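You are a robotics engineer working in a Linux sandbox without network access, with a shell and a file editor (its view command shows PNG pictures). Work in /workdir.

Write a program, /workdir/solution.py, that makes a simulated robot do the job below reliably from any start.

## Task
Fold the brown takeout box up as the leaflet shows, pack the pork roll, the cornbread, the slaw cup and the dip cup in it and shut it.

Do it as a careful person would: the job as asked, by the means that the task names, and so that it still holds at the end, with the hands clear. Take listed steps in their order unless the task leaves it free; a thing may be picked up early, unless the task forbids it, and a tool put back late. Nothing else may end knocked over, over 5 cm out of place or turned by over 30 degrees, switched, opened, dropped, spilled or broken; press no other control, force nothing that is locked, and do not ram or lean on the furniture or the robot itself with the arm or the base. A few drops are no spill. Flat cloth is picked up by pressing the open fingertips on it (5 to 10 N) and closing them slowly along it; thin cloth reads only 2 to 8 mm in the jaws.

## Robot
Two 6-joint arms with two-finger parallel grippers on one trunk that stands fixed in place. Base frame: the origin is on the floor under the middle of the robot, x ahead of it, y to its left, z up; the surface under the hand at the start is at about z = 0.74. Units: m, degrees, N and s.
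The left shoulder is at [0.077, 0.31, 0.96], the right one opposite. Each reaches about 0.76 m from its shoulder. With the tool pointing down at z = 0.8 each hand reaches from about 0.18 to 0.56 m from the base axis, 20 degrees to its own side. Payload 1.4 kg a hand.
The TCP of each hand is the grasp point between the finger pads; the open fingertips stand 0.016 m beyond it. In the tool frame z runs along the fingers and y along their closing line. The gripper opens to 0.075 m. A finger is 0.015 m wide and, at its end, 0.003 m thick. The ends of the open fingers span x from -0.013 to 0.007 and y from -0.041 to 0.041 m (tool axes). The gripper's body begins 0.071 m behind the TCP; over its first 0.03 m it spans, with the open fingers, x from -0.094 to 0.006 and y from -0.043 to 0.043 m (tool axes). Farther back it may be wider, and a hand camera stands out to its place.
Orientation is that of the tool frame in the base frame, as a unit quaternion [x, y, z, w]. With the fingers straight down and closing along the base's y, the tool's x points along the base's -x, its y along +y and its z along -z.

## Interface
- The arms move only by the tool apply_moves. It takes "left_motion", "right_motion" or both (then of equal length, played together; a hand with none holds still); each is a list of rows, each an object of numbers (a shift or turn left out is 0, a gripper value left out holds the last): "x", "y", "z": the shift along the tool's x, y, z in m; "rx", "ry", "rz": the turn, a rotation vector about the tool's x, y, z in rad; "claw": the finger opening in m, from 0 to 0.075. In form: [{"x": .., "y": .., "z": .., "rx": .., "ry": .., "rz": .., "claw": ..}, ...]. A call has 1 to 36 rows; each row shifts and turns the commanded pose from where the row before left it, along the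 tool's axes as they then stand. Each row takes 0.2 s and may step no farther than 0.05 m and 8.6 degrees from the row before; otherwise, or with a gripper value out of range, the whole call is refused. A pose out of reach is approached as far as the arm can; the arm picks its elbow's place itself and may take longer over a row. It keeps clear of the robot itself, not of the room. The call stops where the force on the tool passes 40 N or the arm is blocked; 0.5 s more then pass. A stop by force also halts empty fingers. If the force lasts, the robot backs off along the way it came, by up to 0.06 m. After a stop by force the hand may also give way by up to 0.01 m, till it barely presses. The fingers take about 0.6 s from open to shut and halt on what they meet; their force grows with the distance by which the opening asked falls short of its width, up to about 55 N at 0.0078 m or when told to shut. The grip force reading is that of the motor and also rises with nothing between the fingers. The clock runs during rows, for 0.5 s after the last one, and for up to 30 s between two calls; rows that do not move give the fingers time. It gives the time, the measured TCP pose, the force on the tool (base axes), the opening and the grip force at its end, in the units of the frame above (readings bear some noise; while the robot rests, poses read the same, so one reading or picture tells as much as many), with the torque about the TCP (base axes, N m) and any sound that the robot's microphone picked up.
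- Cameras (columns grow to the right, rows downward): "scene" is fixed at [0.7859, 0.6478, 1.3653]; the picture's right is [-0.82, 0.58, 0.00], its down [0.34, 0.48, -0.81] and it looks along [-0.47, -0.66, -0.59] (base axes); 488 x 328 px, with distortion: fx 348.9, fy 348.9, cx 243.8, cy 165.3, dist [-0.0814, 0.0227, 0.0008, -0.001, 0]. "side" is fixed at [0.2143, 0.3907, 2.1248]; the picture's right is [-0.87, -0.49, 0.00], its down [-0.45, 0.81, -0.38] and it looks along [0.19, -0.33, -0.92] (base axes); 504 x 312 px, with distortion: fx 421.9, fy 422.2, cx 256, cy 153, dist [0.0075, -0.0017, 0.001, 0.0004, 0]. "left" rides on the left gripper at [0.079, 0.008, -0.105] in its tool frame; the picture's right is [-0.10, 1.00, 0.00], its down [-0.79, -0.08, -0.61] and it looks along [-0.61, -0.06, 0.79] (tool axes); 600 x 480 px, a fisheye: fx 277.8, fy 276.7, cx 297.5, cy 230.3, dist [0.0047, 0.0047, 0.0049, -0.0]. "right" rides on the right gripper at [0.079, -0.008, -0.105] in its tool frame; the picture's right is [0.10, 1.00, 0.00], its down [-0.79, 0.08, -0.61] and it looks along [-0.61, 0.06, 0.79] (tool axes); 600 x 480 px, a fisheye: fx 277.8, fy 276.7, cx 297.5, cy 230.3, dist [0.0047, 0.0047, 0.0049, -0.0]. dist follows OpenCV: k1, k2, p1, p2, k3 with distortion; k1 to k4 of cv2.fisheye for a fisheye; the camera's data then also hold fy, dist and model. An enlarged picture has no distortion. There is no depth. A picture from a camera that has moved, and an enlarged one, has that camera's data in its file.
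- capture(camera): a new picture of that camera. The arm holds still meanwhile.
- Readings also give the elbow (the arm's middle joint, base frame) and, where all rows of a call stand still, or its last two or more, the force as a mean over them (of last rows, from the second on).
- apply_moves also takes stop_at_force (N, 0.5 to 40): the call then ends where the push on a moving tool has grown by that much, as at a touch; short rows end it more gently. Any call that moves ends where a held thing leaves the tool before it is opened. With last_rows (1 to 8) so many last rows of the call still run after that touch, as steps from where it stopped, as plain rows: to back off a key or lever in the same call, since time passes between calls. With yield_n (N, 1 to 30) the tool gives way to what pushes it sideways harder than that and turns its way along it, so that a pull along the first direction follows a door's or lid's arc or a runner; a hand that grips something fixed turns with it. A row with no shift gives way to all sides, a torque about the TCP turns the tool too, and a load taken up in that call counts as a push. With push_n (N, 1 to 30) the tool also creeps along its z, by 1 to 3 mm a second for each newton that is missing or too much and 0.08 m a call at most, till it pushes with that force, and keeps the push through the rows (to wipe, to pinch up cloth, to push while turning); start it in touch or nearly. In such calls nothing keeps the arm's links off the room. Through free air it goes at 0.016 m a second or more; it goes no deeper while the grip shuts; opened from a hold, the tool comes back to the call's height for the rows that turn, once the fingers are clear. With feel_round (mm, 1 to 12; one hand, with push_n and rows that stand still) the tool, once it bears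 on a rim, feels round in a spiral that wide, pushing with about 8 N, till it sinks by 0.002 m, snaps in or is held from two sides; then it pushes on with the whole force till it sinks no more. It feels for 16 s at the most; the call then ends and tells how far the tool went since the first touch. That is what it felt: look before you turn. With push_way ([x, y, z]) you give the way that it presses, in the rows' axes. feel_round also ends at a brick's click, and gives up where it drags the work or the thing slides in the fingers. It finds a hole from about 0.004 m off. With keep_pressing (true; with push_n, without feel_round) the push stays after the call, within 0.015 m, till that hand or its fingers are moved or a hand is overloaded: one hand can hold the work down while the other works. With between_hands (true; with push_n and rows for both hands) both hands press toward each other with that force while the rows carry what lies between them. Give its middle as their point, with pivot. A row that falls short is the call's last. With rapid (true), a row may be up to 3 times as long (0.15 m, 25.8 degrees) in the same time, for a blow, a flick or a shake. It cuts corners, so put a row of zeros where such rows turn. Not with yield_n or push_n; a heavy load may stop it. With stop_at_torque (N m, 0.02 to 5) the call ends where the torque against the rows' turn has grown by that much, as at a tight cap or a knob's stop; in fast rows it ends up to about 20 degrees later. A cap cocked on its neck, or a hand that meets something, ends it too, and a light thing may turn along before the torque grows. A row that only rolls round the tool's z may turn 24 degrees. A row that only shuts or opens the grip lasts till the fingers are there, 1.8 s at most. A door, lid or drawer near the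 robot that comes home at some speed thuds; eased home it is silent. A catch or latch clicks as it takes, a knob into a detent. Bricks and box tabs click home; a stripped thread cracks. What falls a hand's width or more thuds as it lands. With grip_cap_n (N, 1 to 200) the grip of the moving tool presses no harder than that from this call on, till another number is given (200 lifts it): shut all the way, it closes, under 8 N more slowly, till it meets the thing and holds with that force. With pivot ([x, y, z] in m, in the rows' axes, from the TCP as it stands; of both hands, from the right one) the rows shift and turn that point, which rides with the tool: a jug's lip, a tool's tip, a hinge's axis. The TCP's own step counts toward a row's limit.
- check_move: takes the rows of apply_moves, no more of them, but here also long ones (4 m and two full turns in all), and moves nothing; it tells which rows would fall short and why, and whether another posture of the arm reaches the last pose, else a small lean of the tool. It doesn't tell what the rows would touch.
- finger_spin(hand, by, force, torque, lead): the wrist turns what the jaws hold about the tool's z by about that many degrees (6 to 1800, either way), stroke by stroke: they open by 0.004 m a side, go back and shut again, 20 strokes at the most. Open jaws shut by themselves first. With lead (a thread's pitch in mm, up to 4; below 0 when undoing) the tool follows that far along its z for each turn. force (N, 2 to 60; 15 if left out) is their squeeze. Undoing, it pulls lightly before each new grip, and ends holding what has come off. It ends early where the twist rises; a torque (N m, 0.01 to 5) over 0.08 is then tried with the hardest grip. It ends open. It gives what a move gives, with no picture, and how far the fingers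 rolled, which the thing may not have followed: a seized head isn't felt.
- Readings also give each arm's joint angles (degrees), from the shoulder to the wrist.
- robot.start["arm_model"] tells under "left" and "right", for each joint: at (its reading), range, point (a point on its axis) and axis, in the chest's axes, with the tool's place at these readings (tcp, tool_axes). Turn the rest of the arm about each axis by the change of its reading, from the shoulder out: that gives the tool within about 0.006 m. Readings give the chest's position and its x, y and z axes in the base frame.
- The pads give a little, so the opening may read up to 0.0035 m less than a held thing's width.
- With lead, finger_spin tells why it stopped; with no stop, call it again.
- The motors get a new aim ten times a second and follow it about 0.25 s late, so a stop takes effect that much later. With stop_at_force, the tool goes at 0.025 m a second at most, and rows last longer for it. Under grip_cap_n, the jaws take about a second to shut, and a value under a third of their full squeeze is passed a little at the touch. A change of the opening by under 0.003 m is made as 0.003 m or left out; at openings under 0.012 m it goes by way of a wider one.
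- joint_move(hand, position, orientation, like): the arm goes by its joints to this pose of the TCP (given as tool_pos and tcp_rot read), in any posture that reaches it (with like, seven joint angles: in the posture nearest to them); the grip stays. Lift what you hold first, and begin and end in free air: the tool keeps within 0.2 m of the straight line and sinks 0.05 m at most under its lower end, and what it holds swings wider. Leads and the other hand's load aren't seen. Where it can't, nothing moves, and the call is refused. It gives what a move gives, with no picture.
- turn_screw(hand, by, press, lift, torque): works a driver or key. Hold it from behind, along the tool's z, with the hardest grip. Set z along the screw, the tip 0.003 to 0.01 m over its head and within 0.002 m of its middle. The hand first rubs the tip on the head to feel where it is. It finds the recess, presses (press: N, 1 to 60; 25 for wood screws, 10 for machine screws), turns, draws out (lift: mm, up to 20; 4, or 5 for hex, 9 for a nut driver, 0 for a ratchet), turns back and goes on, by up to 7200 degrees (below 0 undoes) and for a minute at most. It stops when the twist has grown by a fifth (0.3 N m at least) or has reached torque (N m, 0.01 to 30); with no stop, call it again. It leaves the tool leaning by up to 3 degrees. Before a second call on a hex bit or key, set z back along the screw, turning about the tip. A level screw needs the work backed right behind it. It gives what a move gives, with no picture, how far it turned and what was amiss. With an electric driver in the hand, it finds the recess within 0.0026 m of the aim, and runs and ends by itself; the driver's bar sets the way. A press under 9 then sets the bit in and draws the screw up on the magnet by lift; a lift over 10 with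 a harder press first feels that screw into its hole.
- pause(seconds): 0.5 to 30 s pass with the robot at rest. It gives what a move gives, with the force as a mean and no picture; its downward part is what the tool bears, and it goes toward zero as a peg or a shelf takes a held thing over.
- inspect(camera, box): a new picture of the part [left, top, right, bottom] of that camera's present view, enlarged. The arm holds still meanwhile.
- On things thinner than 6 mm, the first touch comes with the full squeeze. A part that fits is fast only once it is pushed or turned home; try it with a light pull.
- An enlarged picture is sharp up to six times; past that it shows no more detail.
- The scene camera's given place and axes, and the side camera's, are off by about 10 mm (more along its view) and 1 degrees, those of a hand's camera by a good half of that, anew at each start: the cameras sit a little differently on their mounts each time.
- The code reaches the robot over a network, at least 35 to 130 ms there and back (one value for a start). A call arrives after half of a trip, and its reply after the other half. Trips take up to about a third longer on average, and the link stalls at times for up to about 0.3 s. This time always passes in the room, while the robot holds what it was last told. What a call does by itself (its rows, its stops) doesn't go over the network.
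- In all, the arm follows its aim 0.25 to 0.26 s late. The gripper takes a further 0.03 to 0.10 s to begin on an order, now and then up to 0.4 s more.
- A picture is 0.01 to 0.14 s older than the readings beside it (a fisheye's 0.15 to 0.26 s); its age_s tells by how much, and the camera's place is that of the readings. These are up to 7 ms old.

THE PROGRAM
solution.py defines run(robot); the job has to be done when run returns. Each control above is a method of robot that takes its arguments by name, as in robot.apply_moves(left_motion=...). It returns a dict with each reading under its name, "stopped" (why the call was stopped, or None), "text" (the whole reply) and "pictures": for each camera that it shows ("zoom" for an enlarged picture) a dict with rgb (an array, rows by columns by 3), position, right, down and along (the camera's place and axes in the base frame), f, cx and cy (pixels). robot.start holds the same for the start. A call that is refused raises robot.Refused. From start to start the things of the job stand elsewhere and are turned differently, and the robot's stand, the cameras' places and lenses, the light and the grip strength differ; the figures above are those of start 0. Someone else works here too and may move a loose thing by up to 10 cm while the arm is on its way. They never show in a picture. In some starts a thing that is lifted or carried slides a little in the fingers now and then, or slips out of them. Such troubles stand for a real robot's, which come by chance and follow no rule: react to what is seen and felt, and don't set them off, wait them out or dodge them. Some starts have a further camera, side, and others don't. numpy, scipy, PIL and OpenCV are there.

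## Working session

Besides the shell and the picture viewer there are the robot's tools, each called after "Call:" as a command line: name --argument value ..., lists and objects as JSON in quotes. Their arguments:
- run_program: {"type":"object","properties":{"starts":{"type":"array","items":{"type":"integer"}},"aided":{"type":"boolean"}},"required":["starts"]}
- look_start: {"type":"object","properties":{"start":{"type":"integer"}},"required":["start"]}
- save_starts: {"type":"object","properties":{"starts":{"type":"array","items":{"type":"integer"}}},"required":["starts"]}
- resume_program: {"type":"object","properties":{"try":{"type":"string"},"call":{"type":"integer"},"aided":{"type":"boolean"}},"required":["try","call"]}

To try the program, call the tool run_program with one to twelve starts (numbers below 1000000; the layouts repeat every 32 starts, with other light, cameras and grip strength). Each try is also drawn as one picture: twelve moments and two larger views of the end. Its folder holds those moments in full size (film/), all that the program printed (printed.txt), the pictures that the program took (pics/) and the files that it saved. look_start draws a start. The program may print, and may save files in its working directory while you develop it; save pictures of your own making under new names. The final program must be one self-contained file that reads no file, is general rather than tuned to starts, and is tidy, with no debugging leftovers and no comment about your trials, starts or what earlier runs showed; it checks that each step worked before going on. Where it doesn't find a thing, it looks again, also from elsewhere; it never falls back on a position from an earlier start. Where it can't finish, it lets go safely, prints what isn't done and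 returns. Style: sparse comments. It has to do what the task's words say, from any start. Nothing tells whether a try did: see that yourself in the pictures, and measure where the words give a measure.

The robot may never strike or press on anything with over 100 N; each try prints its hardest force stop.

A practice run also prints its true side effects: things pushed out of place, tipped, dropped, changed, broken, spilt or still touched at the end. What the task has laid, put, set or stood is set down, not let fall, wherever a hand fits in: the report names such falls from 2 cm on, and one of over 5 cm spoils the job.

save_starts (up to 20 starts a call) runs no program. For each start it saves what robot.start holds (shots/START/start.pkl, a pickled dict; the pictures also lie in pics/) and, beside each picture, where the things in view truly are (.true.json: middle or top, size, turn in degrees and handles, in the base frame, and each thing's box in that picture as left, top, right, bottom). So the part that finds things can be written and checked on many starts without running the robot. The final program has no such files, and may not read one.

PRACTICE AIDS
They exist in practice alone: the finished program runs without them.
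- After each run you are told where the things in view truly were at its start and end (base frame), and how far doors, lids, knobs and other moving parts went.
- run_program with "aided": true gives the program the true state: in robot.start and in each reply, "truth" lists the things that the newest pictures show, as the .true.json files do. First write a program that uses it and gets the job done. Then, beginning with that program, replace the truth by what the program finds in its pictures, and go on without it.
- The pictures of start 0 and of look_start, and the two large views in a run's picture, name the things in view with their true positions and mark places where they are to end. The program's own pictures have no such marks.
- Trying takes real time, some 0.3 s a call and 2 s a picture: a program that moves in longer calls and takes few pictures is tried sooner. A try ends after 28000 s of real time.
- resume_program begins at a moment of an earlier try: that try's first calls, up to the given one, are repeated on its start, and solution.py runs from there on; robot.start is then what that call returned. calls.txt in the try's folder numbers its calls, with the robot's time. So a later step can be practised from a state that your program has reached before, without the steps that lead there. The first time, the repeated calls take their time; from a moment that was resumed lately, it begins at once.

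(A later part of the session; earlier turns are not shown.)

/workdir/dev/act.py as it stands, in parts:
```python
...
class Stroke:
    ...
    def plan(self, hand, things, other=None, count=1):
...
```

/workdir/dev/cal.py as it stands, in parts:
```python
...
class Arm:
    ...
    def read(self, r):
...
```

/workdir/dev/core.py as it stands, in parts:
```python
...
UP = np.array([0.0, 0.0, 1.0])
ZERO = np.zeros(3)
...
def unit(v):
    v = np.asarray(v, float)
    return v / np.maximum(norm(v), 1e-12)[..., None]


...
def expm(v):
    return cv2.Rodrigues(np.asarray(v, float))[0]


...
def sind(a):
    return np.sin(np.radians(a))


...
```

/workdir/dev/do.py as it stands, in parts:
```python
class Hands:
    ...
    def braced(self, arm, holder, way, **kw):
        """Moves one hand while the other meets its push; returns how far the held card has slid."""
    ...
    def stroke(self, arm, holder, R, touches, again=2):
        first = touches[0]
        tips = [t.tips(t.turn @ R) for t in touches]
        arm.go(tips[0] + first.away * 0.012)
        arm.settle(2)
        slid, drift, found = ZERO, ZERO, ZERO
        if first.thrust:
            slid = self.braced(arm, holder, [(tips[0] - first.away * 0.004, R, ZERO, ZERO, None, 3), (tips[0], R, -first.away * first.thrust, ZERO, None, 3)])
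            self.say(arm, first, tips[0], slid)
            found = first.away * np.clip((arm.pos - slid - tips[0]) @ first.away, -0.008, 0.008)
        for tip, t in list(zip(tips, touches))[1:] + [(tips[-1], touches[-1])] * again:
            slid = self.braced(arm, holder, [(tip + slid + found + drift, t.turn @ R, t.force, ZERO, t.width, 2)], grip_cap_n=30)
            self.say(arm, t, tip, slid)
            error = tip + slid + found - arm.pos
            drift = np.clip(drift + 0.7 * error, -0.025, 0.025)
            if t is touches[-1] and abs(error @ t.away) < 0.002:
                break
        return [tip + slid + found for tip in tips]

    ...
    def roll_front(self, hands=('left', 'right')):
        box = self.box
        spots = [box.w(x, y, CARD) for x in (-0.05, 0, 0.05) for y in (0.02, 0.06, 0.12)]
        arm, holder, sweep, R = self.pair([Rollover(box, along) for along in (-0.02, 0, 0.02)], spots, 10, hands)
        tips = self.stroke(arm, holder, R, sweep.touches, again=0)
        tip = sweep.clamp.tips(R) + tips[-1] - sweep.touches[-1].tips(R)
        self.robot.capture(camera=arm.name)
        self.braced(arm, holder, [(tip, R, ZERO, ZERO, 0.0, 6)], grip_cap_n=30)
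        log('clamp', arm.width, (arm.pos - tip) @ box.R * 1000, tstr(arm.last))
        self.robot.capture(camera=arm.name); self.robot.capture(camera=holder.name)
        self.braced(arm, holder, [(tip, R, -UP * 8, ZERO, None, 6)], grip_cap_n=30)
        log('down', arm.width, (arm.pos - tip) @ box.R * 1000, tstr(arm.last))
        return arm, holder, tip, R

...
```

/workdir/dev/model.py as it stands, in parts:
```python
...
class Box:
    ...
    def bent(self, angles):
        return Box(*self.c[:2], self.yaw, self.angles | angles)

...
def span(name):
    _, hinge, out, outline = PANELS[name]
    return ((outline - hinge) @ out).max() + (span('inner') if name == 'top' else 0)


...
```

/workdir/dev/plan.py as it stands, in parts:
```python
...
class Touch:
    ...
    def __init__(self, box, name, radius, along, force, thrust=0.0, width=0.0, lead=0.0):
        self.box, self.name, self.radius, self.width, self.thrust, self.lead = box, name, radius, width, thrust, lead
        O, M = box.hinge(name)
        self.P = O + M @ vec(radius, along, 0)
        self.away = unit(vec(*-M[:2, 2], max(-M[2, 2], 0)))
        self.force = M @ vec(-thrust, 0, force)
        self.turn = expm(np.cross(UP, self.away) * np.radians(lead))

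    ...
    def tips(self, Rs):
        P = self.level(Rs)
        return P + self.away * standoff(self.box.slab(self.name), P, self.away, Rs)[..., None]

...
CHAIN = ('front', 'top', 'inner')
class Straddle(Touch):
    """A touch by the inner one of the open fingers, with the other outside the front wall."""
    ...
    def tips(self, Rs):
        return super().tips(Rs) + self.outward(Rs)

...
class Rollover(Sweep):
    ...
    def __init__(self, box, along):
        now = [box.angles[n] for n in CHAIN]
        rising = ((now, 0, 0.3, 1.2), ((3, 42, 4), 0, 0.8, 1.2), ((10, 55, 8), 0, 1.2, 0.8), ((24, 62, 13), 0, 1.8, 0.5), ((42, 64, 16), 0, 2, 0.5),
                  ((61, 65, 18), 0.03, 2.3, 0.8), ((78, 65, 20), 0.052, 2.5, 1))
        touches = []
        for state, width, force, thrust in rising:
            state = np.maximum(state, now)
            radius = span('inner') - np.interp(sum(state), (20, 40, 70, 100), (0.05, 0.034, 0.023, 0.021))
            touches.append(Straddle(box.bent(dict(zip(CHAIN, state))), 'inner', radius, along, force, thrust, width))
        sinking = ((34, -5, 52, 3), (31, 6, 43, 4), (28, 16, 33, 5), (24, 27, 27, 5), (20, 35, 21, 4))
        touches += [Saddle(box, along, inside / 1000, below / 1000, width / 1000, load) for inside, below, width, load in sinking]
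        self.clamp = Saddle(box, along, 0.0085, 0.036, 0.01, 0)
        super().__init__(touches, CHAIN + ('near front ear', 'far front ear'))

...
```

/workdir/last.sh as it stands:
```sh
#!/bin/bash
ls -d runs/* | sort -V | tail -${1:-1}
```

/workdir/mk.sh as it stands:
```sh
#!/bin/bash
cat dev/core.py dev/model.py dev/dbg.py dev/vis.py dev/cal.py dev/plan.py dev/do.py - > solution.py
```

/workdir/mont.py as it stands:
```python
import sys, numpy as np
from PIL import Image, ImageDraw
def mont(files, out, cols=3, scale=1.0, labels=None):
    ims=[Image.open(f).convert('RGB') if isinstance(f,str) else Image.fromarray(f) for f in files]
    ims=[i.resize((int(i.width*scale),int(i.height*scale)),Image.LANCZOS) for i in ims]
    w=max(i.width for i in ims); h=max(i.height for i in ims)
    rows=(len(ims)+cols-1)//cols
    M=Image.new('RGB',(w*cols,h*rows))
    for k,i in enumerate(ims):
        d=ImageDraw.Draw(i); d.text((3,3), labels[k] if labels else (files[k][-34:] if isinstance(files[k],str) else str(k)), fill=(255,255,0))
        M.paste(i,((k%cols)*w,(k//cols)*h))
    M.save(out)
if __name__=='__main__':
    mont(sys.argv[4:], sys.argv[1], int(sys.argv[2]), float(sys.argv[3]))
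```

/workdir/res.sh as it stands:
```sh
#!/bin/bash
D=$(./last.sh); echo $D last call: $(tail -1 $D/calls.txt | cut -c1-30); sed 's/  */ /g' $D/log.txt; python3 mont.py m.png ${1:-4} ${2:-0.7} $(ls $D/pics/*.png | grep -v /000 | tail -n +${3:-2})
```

```bash
cd /workdir; cat dev/cal.py dev/vis.py; tail -30 solution.py
```

```text
CAL_SIGMA = np.array([1, 1.5, 2, 4, 3, 3] + [0.012] * 3 + [0.008] * 3 + [0.008, 0.008, 0.012] + [0.02] * 3 + [0.002, 0.001, 0.002] + [1.5, 1.5, 3, 3])


FRICTION = vec(0.28, 0.62, 0.46, 0.35, 0.35, 0.43)


class Arm:
    going = np.zeros(6)

    def __init__(self, robot, name):
        self.robot, self.name = robot, name
        self.cal = np.zeros(len(CAL_SIGMA))
        self.read(robot.start)
        self.cmd = self.raw
        self.claw = self.width
        p, R = campose(robot.start['pictures'][name])
        self.mount = self.raw[1].T @ (p - self.raw[0]), self.raw[1].T @ R
        self.views, self.tips = [], []
        self.bias, self.goal = np.zeros(6), self.raw

    def read(self, r):
        n = self.name
        if n + '_tool_pos' in r:
            R = Rot.from_quat(r[n + '_tcp_rot']).as_matrix()
            self.raw = np.array(r[n + '_tool_pos']) + R @ TIP, R
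            self.force = np.array(r[n + '_wrist_force'])
            self.width = r[n + '_gripper_width']
            self.last = r

    def offsets(self, q, cal):
        """How far the joints truly stand from their readings."""
        pts, R = links(self.name, q)
        mass, out = pts[4] - R @ vec(0.04, 0, 0.13), hor(q[..., 0])
        levers = [((mass - p) * way).sum(-1) for p, way in zip(pts, (out, out, out, np.cross(UP, out)))]
        return cal[:6] + np.stack([0 * levers[0], *levers, 0 * levers[0]], -1) * np.r_[0, cal[21:25], 0] / 0.3

    def mounted(self, points, cal):
        s = shoulder(self.name)
        return (points - s) @ expm(cal[9:12]).T + s + cal[6:9]

    def pose(self, q, cal=None):
        cal = self.cal if cal is None else cal
        p, R = fk(self.name, q + self.offsets(q, cal))
        return self.mounted(p + R @ cal[18:21], cal), expm(cal[9:12]) @ R

    def body(self, q, width=0.0):
        centres, radii = body(self.name, q + self.offsets(q, self.cal), width)
        return np.float32(self.mounted(centres, self.cal)), radii

    def true(self, reading):
        return self.pose(ik(self.name, *reading)[0])

    def solve(self, tip, R):
        """Joint readings that put the fingertip there, and the degrees left to the nearest limit."""
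        cal, B, s = self.cal, expm(self.cal[9:12]), shoulder(self.name)
        q, reach = ik(self.name, (tip - cal[6:9] - s) @ B + s - B.T @ R @ cal[18:21], B.T @ R)
        q = q - self.offsets(q - cal[:6], cal)
        return q, np.minimum(slack(q), reach * 600)

    def joints(self, tip, R):
        return self.solve(tip, R)[0]

    def lens(self, cal):
        p, R = self.mount
        return p + R @ cal[12:15] - cal[18:21], R @ expm(cal[15:18])

    def joints_of(self, pic):
        p, R = campose(pic)
        R = R @ self.mount[1].T
        return ik(self.name, p - R @ self.mount[0], R)[0]

    def camera(self, q, cal=None):
        cal = self.cal if cal is None else cal
        p, R = self.pose(q, cal)
        cp, cR = self.lens(cal)
        return p + R @ cp, R @ cR

    def tip_pixel(self, pic, y, cal, back=0.0):
        cp, cR = self.lens(cal)
        return project(pic, (vec(0.0055, y, -back) - cp) @ cR)

    @property
    def pos(self):
        return self.true(self.raw)[0]

    @property
    def aim(self):
        return self.true(self.cmd)

    @property
    def push(self):
        """Force that the soft joints put on the fingertip."""
        q = ik(self.name, *self.raw)[0]
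        lag = wrap(ik(self.name, *self.cmd)[0] - q) - self.bias
        weight = vec(1, 1, 1, 4, 4, 4)
        J = jacobian(self.name, q)[:3].T
        return np.linalg.lstsq(J * weight[:, None], GAINS * np.radians(lag) * weight, rcond=None)[0]

    def target(self, tip, R, force=(0, 0, 0), torque=(0, 0, 0), going=0):
        q = self.joints(tip, R)
        return fk(self.name, q + self.bias + going * FRICTION + np.degrees(jacobian(self.name, q).T @ np.r_[force, torque] / GAINS))

    def rows(self, way, step, turn, counts=None):
        """Rows through waypoints (tip, axes[, force, torque, claw, least rows]); None keeps the last."""
        rows, self.counts = [], []
        p, R = self.cmd
        q, going = self.joints(*self.goal), self.going
        for k, point in enumerate(way):
            tip, axes, force, torque, claw, least = tuple(point) + (None, None, ZERO, ZERO, None, 1)[len(point):]
            q, before = self.joints(tip, axes), q
            going = np.clip(going + wrap(q - before) / 0.25, -1, 1)
            p1, R1 = self.target(tip, axes, force, torque, going)
            p0, R0, rv = p, R, logm(R.T @ R1)
            shift = norm(p1 - R1 @ TIP - p0 + R0 @ TIP)
            n = max(least, int(np.ceil(max(shift / step, np.degrees(norm(rv)) / turn))))
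            n = n if counts is None else counts[k]
            self.counts.append(n)
            for i in range(1, n + 1):
                pn, Rn = p0 + (p1 - p0) * i / n, R0 @ expm(rv * i / n)
                d = R.T @ (pn - Rn @ TIP - p + R @ TIP)
                rows.append(dict(zip(('x', 'y', 'z', 'rx', 'ry', 'rz'), map(float, np.r_[d, rv / n]))))
                p, R = pn, Rn
            if claw is not None:
                rows[-n]['claw'] = self.claw = float(claw)
        self.next_going = going
        return rows, (p, R)

    def send(self, rows, **kw):
        self.short = False
        for i in range(0, len(rows), 36):
            r = self.robot.apply_moves(**{self.name + '_motion': rows[i:i + 36]}, **kw)
            self.read(r)
            if notes(r): log('NOTE', self.name, notes(r))
            self.short = bool(r['stopped']) or 'out of reach' in r['text']
            if self.short:
                self.cmd = self.raw
                return False
        return True

    def bearable(self, point):
        """The share of a waypoint's load under which the tool still counts as following."""
        tip, R, force, torque = point[:4]
        lag = norm(self.target(tip, R, force, torque)[0] - self.target(tip, R)[0])
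        return min(1.0, 0.085 / max(lag, 1e-6))

    def path(self, way, step=0.03, turn=7.5, claw=None, hold=0, **kw):
        rows, end = self.rows(way, step, turn)
        rows += [{} for _ in range(hold)]
        if claw is not None:
            rows[0]['claw'] = self.claw = float(claw)
        self.goal, self.going = way[-1][:2], self.next_going
        if self.send(rows, **kw):
            self.cmd = end
        return not self.short

    def grip(self, claw, cap=200, hold=2):
        self.claw = float(claw)
        return self.send([{'claw': self.claw}] + [{} for _ in range(hold)], grip_cap_n=cap)

    def go(self, tip, R=None, force=(0, 0, 0), torque=(0, 0, 0), **kw):
        return self.path([(tip, self.goal[1] if R is None else R, force, torque)], **kw)

    def by(self, d, **kw):
        return self.go(self.goal[0] + d, **kw)

    def settle(self, n=3, tol=0.0015):
        for _ in range(n):
            p, R = self.true(self.raw)
            if np.linalg.norm(self.goal[0] - p) < tol and np.linalg.norm(logm(self.goal[1] @ R.T)) < 0.015:
                break
            error = wrap(self.joints(*self.goal) - ik(self.name, *self.raw)[0])
            back = (error * self.going < 0) & (np.abs(error) > 0.1)
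            self.bias = np.clip(self.bias + 0.9 * error * ~back, -2, 2)
            self.going = np.where(back, np.sign(error), self.going)
            self.go(*self.goal)


def together(a, way_a, b, way_b, step=0.03, turn=7.5, **kw):
    """Both hands pass their waypoints at the same moments."""
    pairs = (a, way_a), (b, way_b)
    for arm, way in pairs:
        arm.rows(way, step, turn)
    counts = np.maximum(a.counts, b.counts)
    (rows_a, end_a), (rows_b, end_b) = (arm.rows(way, step, turn, counts) for arm, way in pairs)
    a.goal, b.goal, a.going, b.going = way_a[-1][:2], way_b[-1][:2], a.next_going, b.next_going
    for i in range(0, len(rows_a), 36):
        r = a.robot.apply_moves(**{a.name + '_motion': rows_a[i:i + 36], b.name + '_motion': rows_b[i:i + 36]}, **kw)
        a.read(r)
        b.read(r)
        if notes(r): log('NOTE', notes(r))
        a.short = b.short = bool(r['stopped']) or 'out of reach' in r['text']
        if a.short:
            a.cmd, b.cmd = a.raw, b.raw
            return False
    a.cmd, b.cmd = end_a, end_b
    return True


def take_view(arm, box, dbg=None):
    pic = arm.robot.capture(camera=arm.name)['pictures'][arm.name]
    q = arm.joints_of(pic)
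    p, R = arm.camera(q)
    t, Rc, n, rms = fit_flat(pic, box.b(p), box.R.T @ R, dbg=dbg)
    if n >= 70:
        arm.views.append((q, t, Rc))
    if arm.width > 0.07:
        for y in (arm.width / 2 + 0.0013, -arm.width / 2 - 0.0013):
            g = arm.tip_pixel(pic, y, arm.cal)
            uv = fingertip(pic, g, g - arm.tip_pixel(pic, y, arm.cal, 0.01))
            if uv is not None:
                arm.tips.append((y, uv))
    arm.pic = {k: v for k, v in pic.items() if k != 'rgb'}
    return n


def calibrate(arms, box):
    n = len(CAL_SIGMA)
    start = vec(*box.c[:2], box.yaw)

    def residuals(x):
        b = Box(*(start + x[:3] * [0.02, 0.02, 3]))
        out = [x]
        for i, arm in enumerate(arms):
            cal = x[3 + i * n:3 + (i + 1) * n] * CAL_SIGMA
            tip = -arm.mount[0] @ arm.mount[1]
            for q, t, Rc in arm.views:
                p, R = arm.camera(q, cal)
                out += [(p + R @ tip - b.w(t + Rc @ tip)) / 0.0008, logm(R @ (b.R @ Rc).T) / 0.004]
            for s in (1, -1):
                seen = [(y, *uv) for y, uv in arm.tips if y * s > 0]
                if seen:
                    y, u, v = np.median(seen, 0)
                    out.append((arm.tip_pixel(arm.pic, y, cal) - [u, v]) / 0.3)
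        return np.concatenate(out)

    x = least_squares(residuals, np.r_[0, 0, 0, np.concatenate([a.cal / CAL_SIGMA for a in arms])], max_nfev=6).x
    fit = least_squares(residuals, x, loss='soft_l1', f_scale=2, max_nfev=8)
    box.set(*(start + fit.x[:3] * [0.02, 0.02, 3]))
    for i, arm in enumerate(arms):
        arm.cal = fit.x[3 + i * n:3 + (i + 1) * n] * CAL_SIGMA
    return np.sqrt(np.mean(fit.fun[len(x):] ** 2))
def project(c,Q):
    x,y,z=Q[...,0],Q[...,1],Q[...,2]; d=c.get('dist')
    if c.get('model')=='fisheye':
        r=np.hypot(x,y); th=np.arctan2(r,z); t2=th*th
        s=th*(1+t2*(d[0]+t2*(d[1]+t2*(d[2]+t2*d[3]))))/np.maximum(r,1e-9)
        u,v=x*s,y*s
    else:
        z=np.maximum(z,1e-4); u,v=x/z,y/z
        if d is not None:
            r2=np.minimum(u*u+v*v,2); k=1+r2*(d[0]+r2*(d[1]+r2*d[4]))
            u,v=u*k+2*d[2]*u*v+d[3]*(r2+2*u*u), v*k+d[2]*(r2+2*v*v)+2*d[3]*u*v
    return np.stack([c['cx']+c['f']*u, c['cy']+c.get('fy',c['f'])*v],-1)
def campose(c):
    U,_,V=np.linalg.svd(np.array([c['right'],c['down'],c['along']],float).T); return np.array(c['position'],float),U@V
HALF=np.array([(0,-202),(39.6,-202),(41.5,-205),(72.5,-205),(74.4,-202),(95.9,-202),(99,-145.5),(102.6,-145.5),(104.8,-147.7),(142.3,-147.7),(152.5,-128),(152.5,-88.8),(154.4,-88.8),(154.4,88.8),(152.5,88.8),(152.5,128),(142.3,147.7),(104.8,147.7),(97.2,150.7),(106,152.4),(115,158.7),(124,169),(133,182.7),(141.5,200.4),(141.5,293.3),(97.2,310.2),(97.2,317.6),(91.5,317.6),(80,362),(0,362)])/1000
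OUTLINE=np.r_[HALF,HALF[-2:0:-1]*[-1,1]]
def outline_points(gap=0.005):
    P,N=[],[]
    for a,b in zip(OUTLINE,np.roll(OUTLINE,-1,0)):
        l=np.linalg.norm(b-a)
        if l<0.011: continue
        n=max(1,int((l-0.006)/gap)); d=(b-a)/l
        for t in np.linspace(0.004,l-0.004,n) if n>1 else [l/2]:
            P.append([*(a+d*t),0.003]); N.append([d[1],-d[0],0])
    return np.array(P),np.array(N)
def cardness(rgb):
    f=cv2.GaussianBlur(rgb.astype(np.float32),(0,0),0.8)
    return np.sqrt(np.maximum(f[...,0]-0.75*f[...,2],0)+4)
def sample(img,uv):
    s=uv.shape[:-1]; uv=uv.astype(np.float32).reshape(-1,s[-1] if len(s)>1 else 1,2)
    return cv2.remap(img,uv[...,0],uv[...,1],cv2.INTER_LINEAR,borderMode=cv2.BORDER_REPLICATE).reshape(s)
def fit_flat(c,t,R,reach=(30,20,12,8,5,3,3),dbg=None):
    """t,R: camera pose in box frame"""
    P0,N=outline_points(); img=cardness(c['rgb']); H,W=img.shape; R0,t0=R,t
    for w in reach:
        P=P0.copy(); P[((t-P)*N).sum(1)>0,2]=0.0003
        f=lambda t,R,P=P: project(c,(P-t)@R)
        uv=f(t,R); T=project(c,(P+np.cross([0,0,1],N)*1e-3-t)@R)-uv; n=np.c_[T[:,1],-T[:,0]]; n/=np.linalg.norm(n,axis=1)[:,None]
        n*=np.sign(((project(c,(P+N*1e-3-t)@R)-uv)*n).sum(1))[:,None]
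        s=np.arange(-w-1.5,w+1.51,0.5); prof=sample(img,uv[:,None]+n[:,None]*s[None,:,None])
        g=prof[:,:-6]-prof[:,6:]; k=np.argmax(g*(1-0.3*np.abs(s[3:-3])/w),1).clip(1,g.shape[1]-2); i=np.arange(len(k))
        a,b,d=g[i,k-1],g[i,k],g[i,k+1]; off=s[3:-3][k]+0.5*np.clip(0.5*(a-d)/np.minimum(a-2*b+d,-1e-6),-1,1)
        ok=(uv[:,0]>4)&(uv[:,0]<W-5)&(uv[:,1]>4)&(uv[:,1]<H-5)&(b>1.3)
        if c.get('model')=='fisheye': ok&=np.hypot(uv[:,0]-c['cx'],uv[:,1]-c['cy'])<300
        J=np.stack([((f(t+e*1e-4,R)-uv)*n).sum(1)/1e-4 for e in np.eye(3)]+[((f(t,Rot.from_rotvec(e*1e-4).as_matrix()@R)-uv)*n).sum(1)/1e-4 for e in np.eye(3)],1)
        x=np.zeros(6); lam=np.diag([1/0.02**2]*3+[1/0.08**2]*3)*max(1,w*w/4); cur=np.r_[t-t0,Rot.from_matrix(R@R0.T).as_rotvec()]
        for sc in (w,w/2,w/4,w/6,w/6):
            e=off-J@x; wt=ok/(1+(e/max(sc,0.6))**2)**2
            x=np.linalg.solve(J.T@(J*wt[:,None])+lam,J.T@(wt*off)-lam@cur)
        t=t+x[:3]; R=Rot.from_rotvec(x[3:]).as_matrix()@R
    good=ok&(np.abs(e)<1.2)
    if dbg is not None:
        im=c['rgb'].copy()
        for p,g in zip(f(t,R),good): cv2.circle(im,(int(p[0]*8),int(p[1]*8)),8,(0,255,0) if g else (255,0,0),-1,shift=3)
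        dbg.append(im)
    return t,R,good.sum(),np.sqrt(np.mean(e[good]**2))
def fingertip(c,guess,up):
    """apex of a dark finger over card, in pixels"""
    k=4; r=26; up=unit(up); side=np.array([-up[1],up[0]])
    a,b=np.meshgrid(np.arange(-r*k,r*k+1)/k,np.arange(-r*k,r*k+1)/k)
    uv=guess+a[...,None]*side-b[...,None]*up
    red=sample(c['rgb'][...,0].astype(np.float32),uv); card=sample(cardness(c['rgb']),uv)
    lo,hi=np.percentile(red,2),np.percentile(red,60)
    if hi<lo+50: return None
    n,lab,st,_=cv2.connectedComponentsWithStats((red<(lo+hi)/2).astype(np.uint8))
    if n<2: return None
    j=1+np.argmax(st[1:,4]); m=lab==j; top=st[j,1]
    if top<5*k or top>(2*r-10)*k or not m[-1].any(): return None
    xs=np.nonzero(m[top:top+3*k])[1]; x=xs.mean()
    if not 7*k<x<(2*r-7)*k or m[top+8*k].sum()>19*k: return None
    x=int(x); ring=card[top-4*k:top+8*k,x-7*k:x+7*k][~cv2.dilate(m.astype(np.uint8),np.ones((4*k+1,4*k+1)))[top-4*k:top+8*k,x-7*k:x+7*k].astype(bool)]
    if ring.min()<0.8*np.median(ring) or np.median(ring)<4.5: return None
    return guess+(xs.mean()/k-r)*side-(top/k-r)*up
    return [(np.array(t['centre']), rz(t['yaw']), np.array(t['size']) / 2) for t in r['truth'] if t['name'] in ('pork roll', 'cornbread', 'slaw cup', 'dip cup')]


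def resume(robot, path, off=None):
    L, R, B = load_state(robot, path)
    if off is None:
        things, off = load_state.extra
    else:
        things, off = foods(robot.start), [B.c[0] - off[0], B.c[1] - off[1], B.yaw - off[2]]
    H = Hands(robot, {'left': L, 'right': R}, B, things)
    H.T = Track(robot, B, off)
    return H, L, R, B


def keep(H, name):
    save_state(H.arms.values(), H.box, name, (H.things, H.T.off))
def run(robot):
    H,L,R,B=resume(robot,'/workdir/runs/063_start17/s3.pkl'); HIDE.update(('lbe','rbe','rs','rfe'))
    try:
        H.lift('top',(-0.02,0,0.02),goal=20,watch=CHAIN)
        keep(H,'s5')
        assert B.angles['top']>15
        arm,holder,tip,Rr=H.roll_front()
        keep(H,'s6')
        H.braced(arm,holder,[(tip,Rr,ZERO,ZERO,None,2),(tip,Rr,ZERO,ZERO,0.04,5)])
        log('open',tstr(arm.last))
        robot.capture(camera=arm.name); robot.capture(camera=holder.name)
    except (Failed,AssertionError) as e:
        log('FAIL',e)
    robot.capture(camera='scene')
```

```bash
cd /workdir; ./res.sh 4 0.6 | cut -c1-220; cat runs/068_start17/calls.txt | tail -60 | cut -c1-120; ls *.png | head -50
```

```text
runs/068_start17 last call: 373 675.0 s capture
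NIP top 0 right 0.56 [ 0. -24. 1. 40.] level -2.0
 press A (-10.2 2.7 4.0) B (66.7 2.9 1.3) phi -2.0 w 75.0 F [-2. 1. 11.] [402 -249 176] -0 iw 0.1 fw 0.0
 close 5 A (-9.2 1.4 3.6) B (55.5 1.3 1.2) phi -2.1 w 62.7 F [ 2. -2. 11.] [403 -246 176] 0 iw -0.1 fw -0.0
 top 0 A (-9.8 1.9 1.5) B (35.6 1.3 40.6) phi 40.7 w 58.0 F [-3. 2. 17.] [403 -246 176] 8 iw -1.4 fw -0.2
slipped [403 -247 176] lfe=84 ls=89 top=8
LOOK [403 -247 176] lfe=84 ls=89 top=8
NIP top 7 right 0.54 [ 0. -24. 1. 40.] level -2.4
 press A (-9.0 1.2 3.0) B (67.9 1.2 1.0) phi -1.5 w 75.0 F [-3. 5. 10.] [403 -247 176] 8 iw -1.4 fw -0.1
 close 5 A (-8.6 -0.3 3.1) B (56.1 -0.3 1.4) phi -1.5 w 62.7 F [ 2. 0. 10.] [403 -244 176] 8 iw -0.9 fw -0.1
 top 0 A (-10.0 1.0 1.5) B (36.3 0.5 40.4) phi 40.0 w 58.5 F [-3. 1. 17.] [403 -244 176] 39 iw 12.6 fw -0.1
slipped [403 -244 176] lfe=84 ls=89 top=15
LOOK [403 -244 176] lfe=84 ls=89 top=15
NIP top 14 right 0.55 [ 0. -24. 1. 40.] level -2.8
 press A (-9.1 2.7 3.3) B (67.7 2.9 1.6) phi -1.3 w 74.8 F [-1. -1. 9.] [403 -244 176] 15 iw -0.9 fw -0.1
 close 4 A (-10.1 1.2 3.3) B (53.5 1.1 1.8) phi -1.3 w 61.6 F [ 1. -0. 8.] [403 -242 176] 15 iw -0.3 fw -0.1
 top 0 A (-9.7 1.3 1.5) B (34.8 1.4 39.1) phi 40.2 w 56.3 F [-2. 1. 18.] [403 -243 176] 46 iw 12.2 fw -0.1
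slipped [403 -243 176] lfe=84 ls=89 top=19
LOOK [403 -243 176] lfe=84 ls=89 top=19
NIP top 18 right 0.55 [ 0. -24. 1. 40.] level -3.2
 press A (-9.2 0.3 3.2) B (67.8 0.5 2.6) phi -0.4 w 75.0 F [ 1. -1. 12.] [403 -243 176] 19 iw -0.8 fw -0.1
 close 5 A (-10.0 -0.2 3.3) B (51.9 -0.2 2.8) phi -0.5 w 59.9 F [ 2. -1. 9.] [403 -241 176] 19 iw 0.1 fw -0.1
 top 0 A (-10.5 0.8 1.4) B (33.4 0.6 38.4) phi 40.2 w 55.4 F [-0. 2. 16.] [403 -242 176] 51 iw 11.6 fw -0.1
slipped [403 -242 176] lfe=84 ls=89 top=22
LOOK [403 -242 176] lfe=84 ls=89 top=22
plan 0.95 left inner [64. 99. 96.] z [-0.4 0.1 -0.9] x [ 0.9 0.2 -0.4] pin [ 0. 120.] [ 0. 0. -1.] t 1
 inner -0 22 -1 err [-2.4 -0.3 -1. ] push [0.8 0.6 2. ] pin [-0.2 -0.4] [403 -242 176] lfe=84 ls=89 top=21
 inner 3 42 4 err [-2. -9.3 -7.1] push [2. 1.3 4.2] pin [-0.5 -0.8] [403 -242 176] iw=2 lfe=84 ls=89 top=29
 inner 10 55 8 err [-1.2 -4.5 3.7] push [ 0.1 3. -1.9] pin [-0.5 -0.6] [403 -242 176] fw=10 iw=9 lfe=84 ls=89 top=47
 inner 24 62 13 err [-0.6 -2.7 -1.3] push [ 0.3 3.3 -1.5] pin [-0.6 -0.7] [403 -242 176 t1] fw=13 iw=12 lfe=84 ls=89 top=69
 inner 42 64 16 err [ -0.6 -10.4 -6. ] push [ 0.6 3.9 -1.4] pin [-0.4 -0.6] [403 -242 176 t3] bw=3 fw=13 iw=11 lfe=84 ls=89 top=88
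 inner 61 65 18 err [ 7.8 14.7 -2.9] push [ 0.2 0.4 -1. ] pin [-0.3 -0.1] [403 -242 176] lfe=84 top=49
 inner 78 65 20 err [ 5. -0.2 -4.7] push [-0.3 -0.2 -1.1] pin [-0.3 0.1] [403 -242 176] lfe=84 top=49
 inner 90 80 10 err [-0.3 -1.8 -4.4] push [-0.1 0.5 -0.9] pin [-0.3 0.1] [403 -242 176] lfe=84 top=49
 inner 90 80 33 err [ 1.2 -3.2 -5.5] push [-0.1 0.5 -1.1] pin [-0.3 0.1] [403 -242 176] lfe=84 top=49
 inner 90 80 52 err [ 3.2 -6.8 -7.3] push [ 0.1 0.4 -1.2] pin [-0.2 0.3] [403 -242 176] lfe=84 top=49
 inner 90 80 69 err [ 1.7 -3.1 -4.3] push [ 0.4 0.1 -0.6] pin [-0.3 0.1] [403 -242 176] lfe=84 top=49
 inner 90 80 79 err [-4.3 4.8 3.2] push [-0.2 0.7 -1.2] pin [-0.3 0.1] [403 -242 176] lfe=84 top=49
clamp 0.0 [-1.1 -2.8 -8.1] [403 -242 176] lfe=84 top=49
down 0.0 [ 5.8 -9.4 -16. ] [403 -242 176] lfe=84 top=49
open [403 -242 176] lfe=84 top=49
314 595.5 s apply_moves
315 598.7 s apply_moves
316 601.5 s apply_moves
317 601.6 s capture
318 602.8 s apply_moves
319 603.6 s apply_moves
320 604.4 s apply_moves
321 605.2 s apply_moves
322 606.0 s apply_moves
323 607.4 s apply_moves
324 608.8 s apply_moves
325 612.0 s apply_moves
326 614.8 s apply_moves
327 614.9 s capture
328 615.9 s apply_moves
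329 616.7 s apply_moves
330 617.6 s apply_moves
331 618.4 s apply_moves
332 619.8 s apply_moves
333 621.1 s apply_moves
334 624.3 s apply_moves
335 627.1 s apply_moves
336 627.2 s capture
337 628.2 s apply_moves
338 629.2 s apply_moves
339 630.0 s apply_moves
340 631.4 s apply_moves
341 632.8 s apply_moves
342 636.0 s apply_moves
343 638.8 s apply_moves
344 638.8 s capture
345 641.7 s apply_moves
346 645.8 s apply_moves
347 646.7 s apply_moves
348 648.1 s apply_moves
349 652.2 s apply_moves
350 653.2 s apply_moves
351 654.0 s apply_moves
352 654.8 s apply_moves
353 656.6 s apply_moves
354 657.6 s apply_moves
355 658.6 s apply_moves
356 659.6 s apply_moves
357 660.6 s apply_moves
358 661.6 s apply_moves
359 662.6 s apply_moves
360 663.6 s apply_moves
361 664.6 s apply_moves
362 665.6 s apply_moves
363 666.6 s apply_moves
364 668.1 s apply_moves
365 668.2 s capture
366 670.1 s apply_moves
367 670.2 s capture
368 670.3 s capture
369 672.1 s apply_moves
370 674.7 s apply_moves
371 674.8 s capture
372 674.9 s capture
373 675.0 s capture
blank.png
m.png
m2.png
```

View /workdir/m.png

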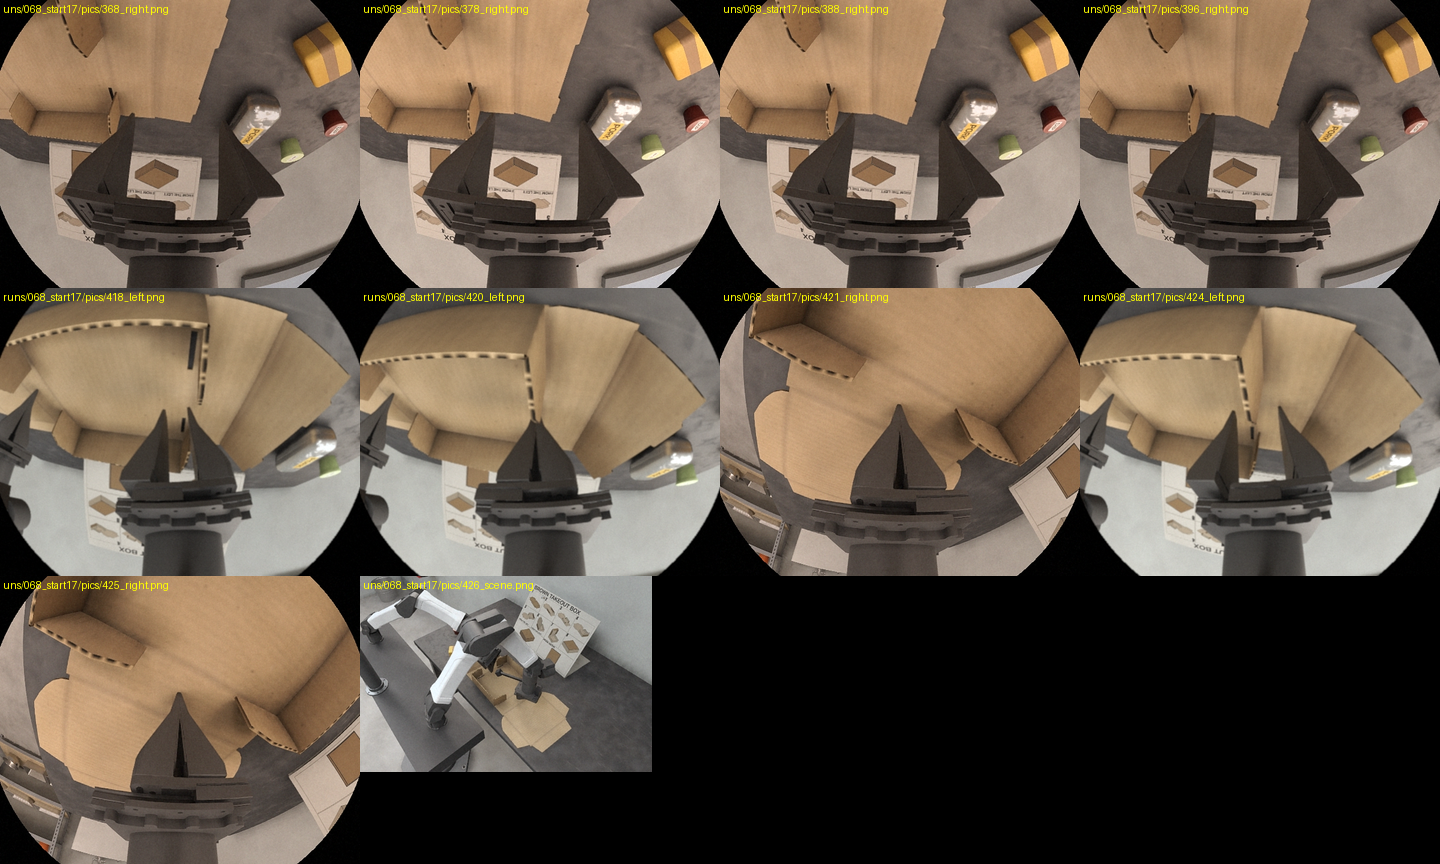

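```bash
cd /workdir; for r in 064 065 066 067; do echo == $r; sed 's/  */ /g' runs/${r}_start17/log.txt | cut -c1-170 | grep -v "press A\|close \|LOOK"; done; grep -n "rising = " -A12 runs/066_start17/solution.py 2>/dev/null | head -30; ls runs/066_start17
```

```text
== 064
NIP inner 0 right 0.44 [ 0. -24. 1. 40.] level -2.0
 top 2 A (-10.2 1.8 1.2) B (30.9 2.2 36.4) phi 40.5 w 52.1 F [-2. 1. 16.] [403 -245 176] 33
lifted [402 -246 176] iw=11 lbe=85 lfe=84 ls=89 rbe=85 rfe=86 rs=88
plan 0.95 left inner [72. 99. 96.] z [-0.4 0.1 -0.9] x [ 0.9 0.2 -0.4] pin [ 0. 60.] [ 0. -0.3 -0.9] t 2
 inner -0 0 11 err [-2.3 1.5 0.3] push [0.7 2.1 1.5] pin [-0.1 -1.1] [402 -246 176] iw=10 lbe=85 lfe=84 ls=89 rbe=85 rfe=86 rs=88
 inner 6 15 11 err [-1.9 -3.3 -6.4] push [2.2 1.8 4.2] pin [-0.1 -1. ] [402 -246 176] iw=14 lbe=85 lfe=84 ls=89 rbe=85 rfe=86 rs=88 top=2
 inner 14 24 11 err [-1.8 -7.7 -4.9] push [2.7 2.3 4.2] pin [-0.1 -0.8] [402 -246 176] fw=8 iw=22 lbe=85 lfe=84 ls=89 rbe=85 rfe=86 rs=88 top=7
 inner 26 33 16 err [-0.7 -2.4 7.2] push [ 0.2 4. -2.4] pin [-0.2 -0.8] [402 -246 176] fw=25 iw=33 lbe=85 lfe=84 ls=89 rbe=85 rfe=86 rs=88 top=14
 inner 42 40 22 err [-0.6 -0.1 2.4] push [ 0.1 3.7 -2.6] pin [-0.1 -0.5] [402 -246 176] fw=36 iw=52 lbe=85 lfe=84 ls=89 rbe=85 rfe=86 rs=88 top=19
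 inner 58 46 26 err [0.1 7.4 1.5] push [ 0.2 2.2 -2.7] pin [-0.2 -0.2] [402 -246 176] fw=60 iw=58 lbe=85 lfe=86 ls=88 rbe=85 rfe=87 rs=88 top=18
 inner 74 50 30 err [-0.2 6.3 3.6] push [-0.1 1.4 -4.1] pin [-0.1 0.2] [402 -246 176] fw=80 iw=57 lbe=85 lfe=89 ls=87 rbe=85 rfe=89 rs=88 top=17
 inner 84 56 38 err [-0. 4.6 2.5] push [ 0. 0. -4.5] pin [-0.3 1.3] [402 -246 176] fw=90 iw=67 lbe=85 lfe=90 ls=87 rbe=85 rfe=90 rs=88 top=18
 inner 88 64 48 err [-0.8 -3.2 -3.1] push [-0.3 0. -5.2] pin [-0.2 2.2] [402 -246 176] fw=90 iw=97 lbe=85 lfe=90 ls=87 rbe=85 rfe=90 rs=88 top=18
 inner 89 72 60 err [-0.3 1.6 -4.5] push [ 0.2 -0.6 -3. ] pin [-0.1 2.4] [402 -246 176] fw=86 iw=115 lbe=85 lfe=89 ls=87 rbe=85 rfe=89 rs=88 top=16
NOTE stopped in row 2 (left hand): the held thing left the tool; the commanded pose is now the measured one
FAIL the left arm was held up
== 065
plan 0.95 left inner [72. 99. 96.] z [-0.4 0.1 -0.9] x [ 0.9 0.2 -0.4] pin [ 0. 60.] [ 0. -0.3 -0.9] t 2
 inner -0 0 11 err [-3.9 1.8 -0.1] push [0.8 1.9 1.9] pin [ 0.2 -1.1] [402 -246 176] iw=11 lbe=85 lfe=84 ls=89 rbe=85 rfe=86 rs=88
 inner 6 15 11 err [-3.4 -3.2 -7.9] push [2.8 1.5 5.1] pin [ 0.2 -0.9] [402 -246 176] iw=14 lbe=85 lfe=84 ls=89 rbe=85 rfe=86 rs=88 top=2
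 inner 14 24 11 err [-2.7 -5.7 -4.2] push [2.9 1.9 4.8] pin [ 0.1 -0.8] [402 -246 176] fw=9 iw=23 lbe=85 lfe=84 ls=89 rbe=85 rfe=86 rs=88 top=8
 inner 26 33 16 err [-2.1 -1.1 8.3] push [ 0.4 3.6 -2. ] pin [ 0.1 -0.6] [402 -246 176] fw=29 iw=30 lbe=85 lfe=84 ls=89 rbe=85 rfe=86 rs=88 top=13
 inner 42 40 22 err [-1.6 -0.5 3.3] push [ 0.6 3.4 -2.4] pin [ 0.1 -0.5] [402 -246 176] fw=41 iw=43 lbe=85 lfe=85 ls=88 rbe=85 rfe=86 rs=88 top=18
 inner 58 46 26 err [-1.1 5.9 5.4] push [ 0.4 2.5 -3.6] pin [ 0.3 -0.1] [402 -246 176] fw=67 iw=44 lbe=85 lfe=87 ls=88 rbe=85 rfe=88 rs=88 top=17
 inner 74 50 30 err [-0.9 9.8 2.8] push [ 0.2 1.4 -4.2] pin [0.3 0.4] [402 -246 176] fw=90 iw=43 lbe=85 lfe=90 ls=88 rbe=85 rfe=90 rs=88 top=17
 inner 84 56 38 err [-0.7 -0.7 -0.6] push [ 0.1 1. -4.7] pin [0.3 0.8] [402 -246 176] fw=90 iw=66 lbe=85 lfe=90 ls=88 rbe=85 rfe=90 rs=88 top=23
 inner 88 64 48 err [-0.6 -5.9 1.7] push [-0.3 1. -5.8] pin [0. 2.8] [402 -246 176] fw=90 iw=89 lbe=85 lfe=90 ls=88 rbe=85 rfe=90 rs=88 top=23
NOTE stopped in row 2 (left hand): the held thing left the tool; the commanded pose is now the measured one
 inner 89 72 60 err [ 5.9 0.7 -9.2] push [ 0.4 -0.3 -3.1] pin [-2. 4.5] [406 -250 -178] fw=74 iw=111 lbe=84 lfe=88 ls=89 rbe=85 rfe=88 rs=89 top=8
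 inner 90 80 72 err [ 4.6 1.5 -1. ] push [-0.6 -0.4 -4.1] pin [-2. 4.6] [406 -250 -178] fw=74 iw=113 lbe=84 lfe=88 ls=89 rbe=85 rfe=88 rs=89 top=6
 inner 90 86 82 err [5.7 7.5 2. ] push [-1.9 1.5 -5.7] pin [-1.9 3.3] [406 -250 -178] fw=74 iw=115 lbe=84 lfe=89 ls=90 rbe=85 rfe=89 rs=90 top=5
clamp 0.0462 [5.1 8.2 4.4] [406 -250 -178] fw=73 iw=115 lbe=84 lfe=88 ls=90 rbe=85 rfe=88 rs=90 top=4
down 0.0462 [7.6 7.9 1.5] [406 -250 -178] fw=73 iw=116 lbe=84 lfe=88 ls=90 rbe=85 rfe=88 rs=90 top=4
open [406 -250 -178] fw=72 iw=116 lbe=84 lfe=88 ls=90 rbe=85 rfe=88 rs=90 top=4
== 066
plan 0.95 left inner [69. 99. 96.] z [-0.4 0.1 -0.9] x [ 0.9 0.2 -0.4] pin [ 0. 60.] [ 0. -0.3 -0.9] t 2
 inner -0 0 11 err [ 0.7 2.1 -1.9] push [0.5 1.8 2. ] pin [ 0.1 -1.8] [402 -246 176] iw=11 lfe=84 ls=89
 inner 4 8 12 err [ 1.1 0. -6.4] push [1.7 1.4 4.6] pin [ 0.1 -1.8] [402 -246 176] iw=13 lfe=84 ls=89
 inner 12 16 20 err [ 1.6 -7.1 -6. ] push [1.7 2.1 4.1] pin [ 0.1 -1.6] [402 -246 176] fw=7 iw=20 lfe=84 ls=89 top=6
 inner 25 24 28 err [ 1.8 -8.4 1.9] push [-0.4 4.2 -2.2] pin [ 0.1 -1.4] [402 -246 176] fw=17 iw=36 lfe=84 ls=89 top=15
 inner 42 30 36 err [ 2.1 -3.8 -5. ] push [-0.1 3.3 -1.2] pin [ 0. -1.1] [402 -246 176] fw=24 iw=66 lfe=84 ls=89 top=20
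 inner 60 33 42 err [2.3 8.5 2. ] push [-0.5 2.6 -2.1] pin [-0.1 -1. ] [402 -246 176] fw=57 iw=69 lfe=86 ls=88 top=17
 inner 78 36 45 err [1.2 9.5 3.8] push [-0.9 1.5 -3.3] pin [-0. -0.5] [402 -246 176] fw=78 iw=67 lfe=88 ls=87 top=16
 inner 90 60 26 err [0.6 6.2 4. ] push [-0.8 0.8 -4.2] pin [ 0.1 -0.1] [402 -246 176] fw=87 iw=72 lfe=89 ls=87 top=16
 inner 90 60 51 err [-0.7 7.8 6.6] push [-2.1 1.6 -7.5] pin [ 0.1 -0.1] [402 -246 176] fw=90 iw=81 lfe=90 ls=87 top=16
 inner 90 60 72 err [ 0. 0.3 -4.9] push [-1.3 1.1 -6.4] pin [0.1 0. ] [402 -246 176] fw=89 iw=121 lfe=90 ls=87 top=16
 inner 90 60 89 err [-0.6 -0.9 -0.9] push [-1.5 1.6 -7.5] pin [0.1 0. ] [402 -246 176] fw=90 iw=132 lfe=90 ls=88 top=16
 inner 90 60 99 err [ 0.9 -0.4 5.8] push [-2.3 2.6 -8.4] pin [-0. 0.] [402 -246 176] fw=90 iw=132 lfe=90 ls=88 top=21
clamp 0.0157 [ 0.4 -0.9 6.9] [402 -246 176] fw=90 iw=128 lfe=90 ls=88 top=37
down 0.0146 [ 2.4 -1.6 4.5] [402 -246 176] fw=90 iw=127 lfe=90 ls=88 top=42
open [402 -246 176] fw=85 iw=107 lfe=89 ls=88 top=27
== 067
NIP top 0 right 0.56 [ 0. -24. 1. 40.] level -2.0
 top 0 A (-9.8 0.8 1.4) B (36.1 0.0 40.1) phi 40.1 w 58.0 F [-3. 1. 18.] [403 -246 176] 8 iw -1.3 fw -0.1
slipped [403 -246 176] lfe=84 ls=89 top=8
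plan 0.95 left inner [69. 99. 96.] z [-0.4 0.1 -0.9] x [ 0.9 0.2 -0.4] pin [ 0. 60.] [ 0. -0.3 -0.9] t 2
 inner -0 8 -1 err [-3.7 2.5 1.4] push [0.5 2.2 1.1] pin [ 0.1 -1.3] [403 -246 176] lfe=84 ls=89 top=7
 inner 4 8 12 err [-3.4 -0.7 -3.8] push [1.8 2. 3.8] pin [ 0.1 -1.2] [403 -246 176] lfe=84 ls=89 top=10
 inner 12 16 20 err [-3.2 -9.7 -6.5] push [2.6 2.8 4.2] pin [ 0.2 -1.1] [403 -246 176] fw=5 iw=4 lfe=84 ls=89 top=16
 inner 25 24 28 err [-2. -8. 4.8] push [ 0.6 5. -2.8] pin [ 0.1 -0.8] [403 -246 176] fw=12 iw=14 lfe=84 ls=89 top=41
 inner 42 30 36 err [ 9.2 15.1 -2.2] push [-0. 1.6 -1.4] pin [ 0.1 -0.3] [403 -246 176] lfe=84 ls=89 top=37
 inner 60 33 42 err [ 1.6 14.9 -0.6] push [ 0.1 0.5 -1. ] pin [ 0.1 -0.2] [403 -246 176] lfe=84 ls=89 top=37
 inner 78 36 45 err [ 3.1 -1.4 -6.8] push [ 0.2 0.1 -0.7] pin [0. 0.4] [403 -246 176] lfe=84 ls=89 top=37
 inner 90 60 26 err [ 0.7 -2.9 -6. ] push [ 0.1 0.2 -0.8] pin [-0. 0.9] [403 -246 176] lfe=84 ls=89 top=37
 inner 90 60 51 err [ 4.1 -1.5 -6.8] push [-0.1 0.3 -1.1] pin [0. 0.7] [403 -246 176] lfe=84 ls=89 top=37
 inner 90 60 72 err [ 5.4 -3.7 -8.6] push [ 0.1 0.1 -1. ] pin [0.1 0.7] [403 -246 176] lfe=84 ls=89 top=37
 inner 90 60 89 err [ 1.2 1. -4. ] push [ 0.2 -0.2 -0.7] pin [0.1 1. ] [403 -246 176] lfe=84 ls=89 top=37
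 inner 90 60 99 err [ 0.5 3. -12.8] push [ 0.4 -0.6 1.6] pin [0.1 1. ] [403 -246 176] lfe=84 ls=89 top=37
clamp 0.0 [-0.3 -1.3 -7.3] [403 -246 176] lfe=84 ls=89 top=37
down 0.0 [ 8.3 -11.1 -16.2] [403 -246 176] lfe=84 ls=89 top=37
open [403 -246 176] lfe=84 ls=89 top=37
876:        rising = ((now, 0.008, 0, 0.3, 2.5), ((4, 8, 12), 0.018, 0, 0.7, 2.5), ((12, 16, 20), 0.026, 0, 1, 2), ((25, 24, 28), 0.03, 0, 1.5, 1.5),
877-                  ((42, 30, 36), 0.032, 0, 1.5, 1), ((60, 33, 42), 0.032, 0.03, 2, 0.5), ((78, 36, 45), 0.031, 0.052, 2.5, 0.5))
878-        touches = [Straddle(box.bent(dict(zip(CHAIN, np.maximum(state, now)))), 'inner', radius, along, force, thrust, width)
879-                   for state, radius, width, force, thrust in rising]
880-        sinking = ((34, -7, 52, 3), (31, 5, 43, 4), (28, 16, 33, 5), (24, 27, 27, 5), (20, 35, 21, 4))
881-        touches += [Saddle(box, along, inside / 1000, below / 1000, width / 1000, load) for inside, below, width, load in sinking]
882-        self.clamp = Saddle(box, along, 0.0085, 0.036, 0.01, 0)
883-        super().__init__(touches, CHAIN + ('near front ear', 'far front ear'))
884-
885-    def postures(self, hand, middle):
886-        yaw, roll, pitch = (a.ravel() for a in np.meshgrid((-8, 0, 8, 172, 180, 188), (-8, 0, 8), np.arange(-40, 41, 8.0)))
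887-        return self.touches[0].box.R @ rx(roll) @ ry(pitch) @ rz(yaw) @ frame(-UP, vec(1, 0, 0))
888-
calls.txt
film
film.png
log.txt
pics
printed.txt
s6.pkl
solution.py
```

```bash
cd /workdir; python3 - <<'E'
s=open('dev/plan.py').read()
a=s.index("        now = [box.angles[n] for n in CHAIN]\n        rising")
b=s.index("        sinking = ")
new='''        now = [box.angles[n] for n in CHAIN]
        overlap = span('top') * sind(sum(now))
        touches = []
        for front in (0, 8, 22, 38, 55, 72, 90):
            state = np.maximum((front, 27, 4), now) if front else now
            radius = span('inner') - overlap / sind(min(sum(state), 55))
            touches.append(Straddle(box.bent(dict(zip(CHAIN, state))), 'inner', radius, along, 1.5 * (front > 0), 0.8, 0, 35))
        again = (((55, 22, 2), 32, 0, 0, 30), ((45, 22, 2), 20, 0, 0, 30), ((62, 24, 3), 20, 0, 1, 25), ((78, 26, 4), 21, 30, 2, 15), ((90, 35, 6), 23, 52, 3.5, 5))
        for state, radius, width, force, lead in again:
            touches.append(Straddle(box.bent(dict(zip(CHAIN, state))), 'inner', radius / 1000, along, force, 0, width / 1000, lead))
'''
s=s[:a]+new+s[b:]
s=s.replace("sinking = ((34, -5, 52, 3), (31, 6, 43, 4), (28, 16, 33, 5), (24, 27, 27, 5), (20, 35, 21, 4))","sinking = ((29, -17, 52, 2), (33, -5, 52, 4), (31, 6, 43, 5), (28, 16, 33, 6), (24, 27, 27, 6), (20, 35, 21, 4))")
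s=s.replace("self.turn = expm(np.cross(UP, self.away) * np.radians(lead))","self.turn = expm(unit(np.cross(UP, self.away)) * np.radians(lead))")
open('dev/plan.py','w').write(s)
s=open('dev/do.py').read()
s=s.replace("for y in (0.02, 0.06, 0.12)]","for y in (0.0, 0.03, 0.06)]")
s=s.replace("slid = self.braced(arm, holder, [(tips[0] - first.away * 0.004, R, ZERO, ZERO, None, 3), (tips[0], R, -first.away","slid = self.braced(arm, holder, [(tips[0] - first.away * 0.004, first.turn @ R, ZERO, ZERO, None, 3), (tips[0], first.turn @ R, -first.away")
open('dev/do.py','w').write(s)
E
cat t.py; sed -n 325,337p runs/068_start17/calls.txt
```

```text
from solution import *
class Rb:
    start=pickle.load(open('shots/17/start.pkl','rb'))
rb=Rb(); rb.start['truth']=[]
H,L,R,B=resume(rb,'/workdir/runs/060_start17/s2.pkl')
np.set_printoptions(precision=2)
def show(ps):
    for p in ps[:1]: print(p[1].name,'%.2f'%p[0],p[2].touches[0].lead,p[3][:,2]@B.R,p[3][:,0]@B.R,B.b(p[5]),np.array(p[-3:]))
B.angles.update({'far':92,'far back ear':87,'far front ear':-35,'near back ear':87,'near front ear':87})
for c in ((B.c[0],B.c[1],B.yaw),(.40,-.15,180),(.38,-.1,180),(.42,-.1,135),(.40,-.12,150)):
  B.set(*c); print(c)
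  for n in ('far front ear',):
    for a in (L,R):
      t=time.time(); show(plan_pair([a],[ear_sweep(B,n,l) for l in (12,1)],[B.w(x,y,CARD) for x in (-0.05,0.05) for y in (-.18,-.12,-.05,.05,.12,.2)],H.things if c[1]<-.2 else [],8)); print('   %.1f s'%(time.time()-t))
325 612.0 s apply_moves
326 614.8 s apply_moves
327 614.9 s capture
328 615.9 s apply_moves
329 616.7 s apply_moves
330 617.6 s apply_moves
331 618.4 s apply_moves
332 619.8 s apply_moves
333 621.1 s apply_moves
334 624.3 s apply_moves
335 627.1 s apply_moves
336 627.2 s capture
337 628.2 s apply_moves
```

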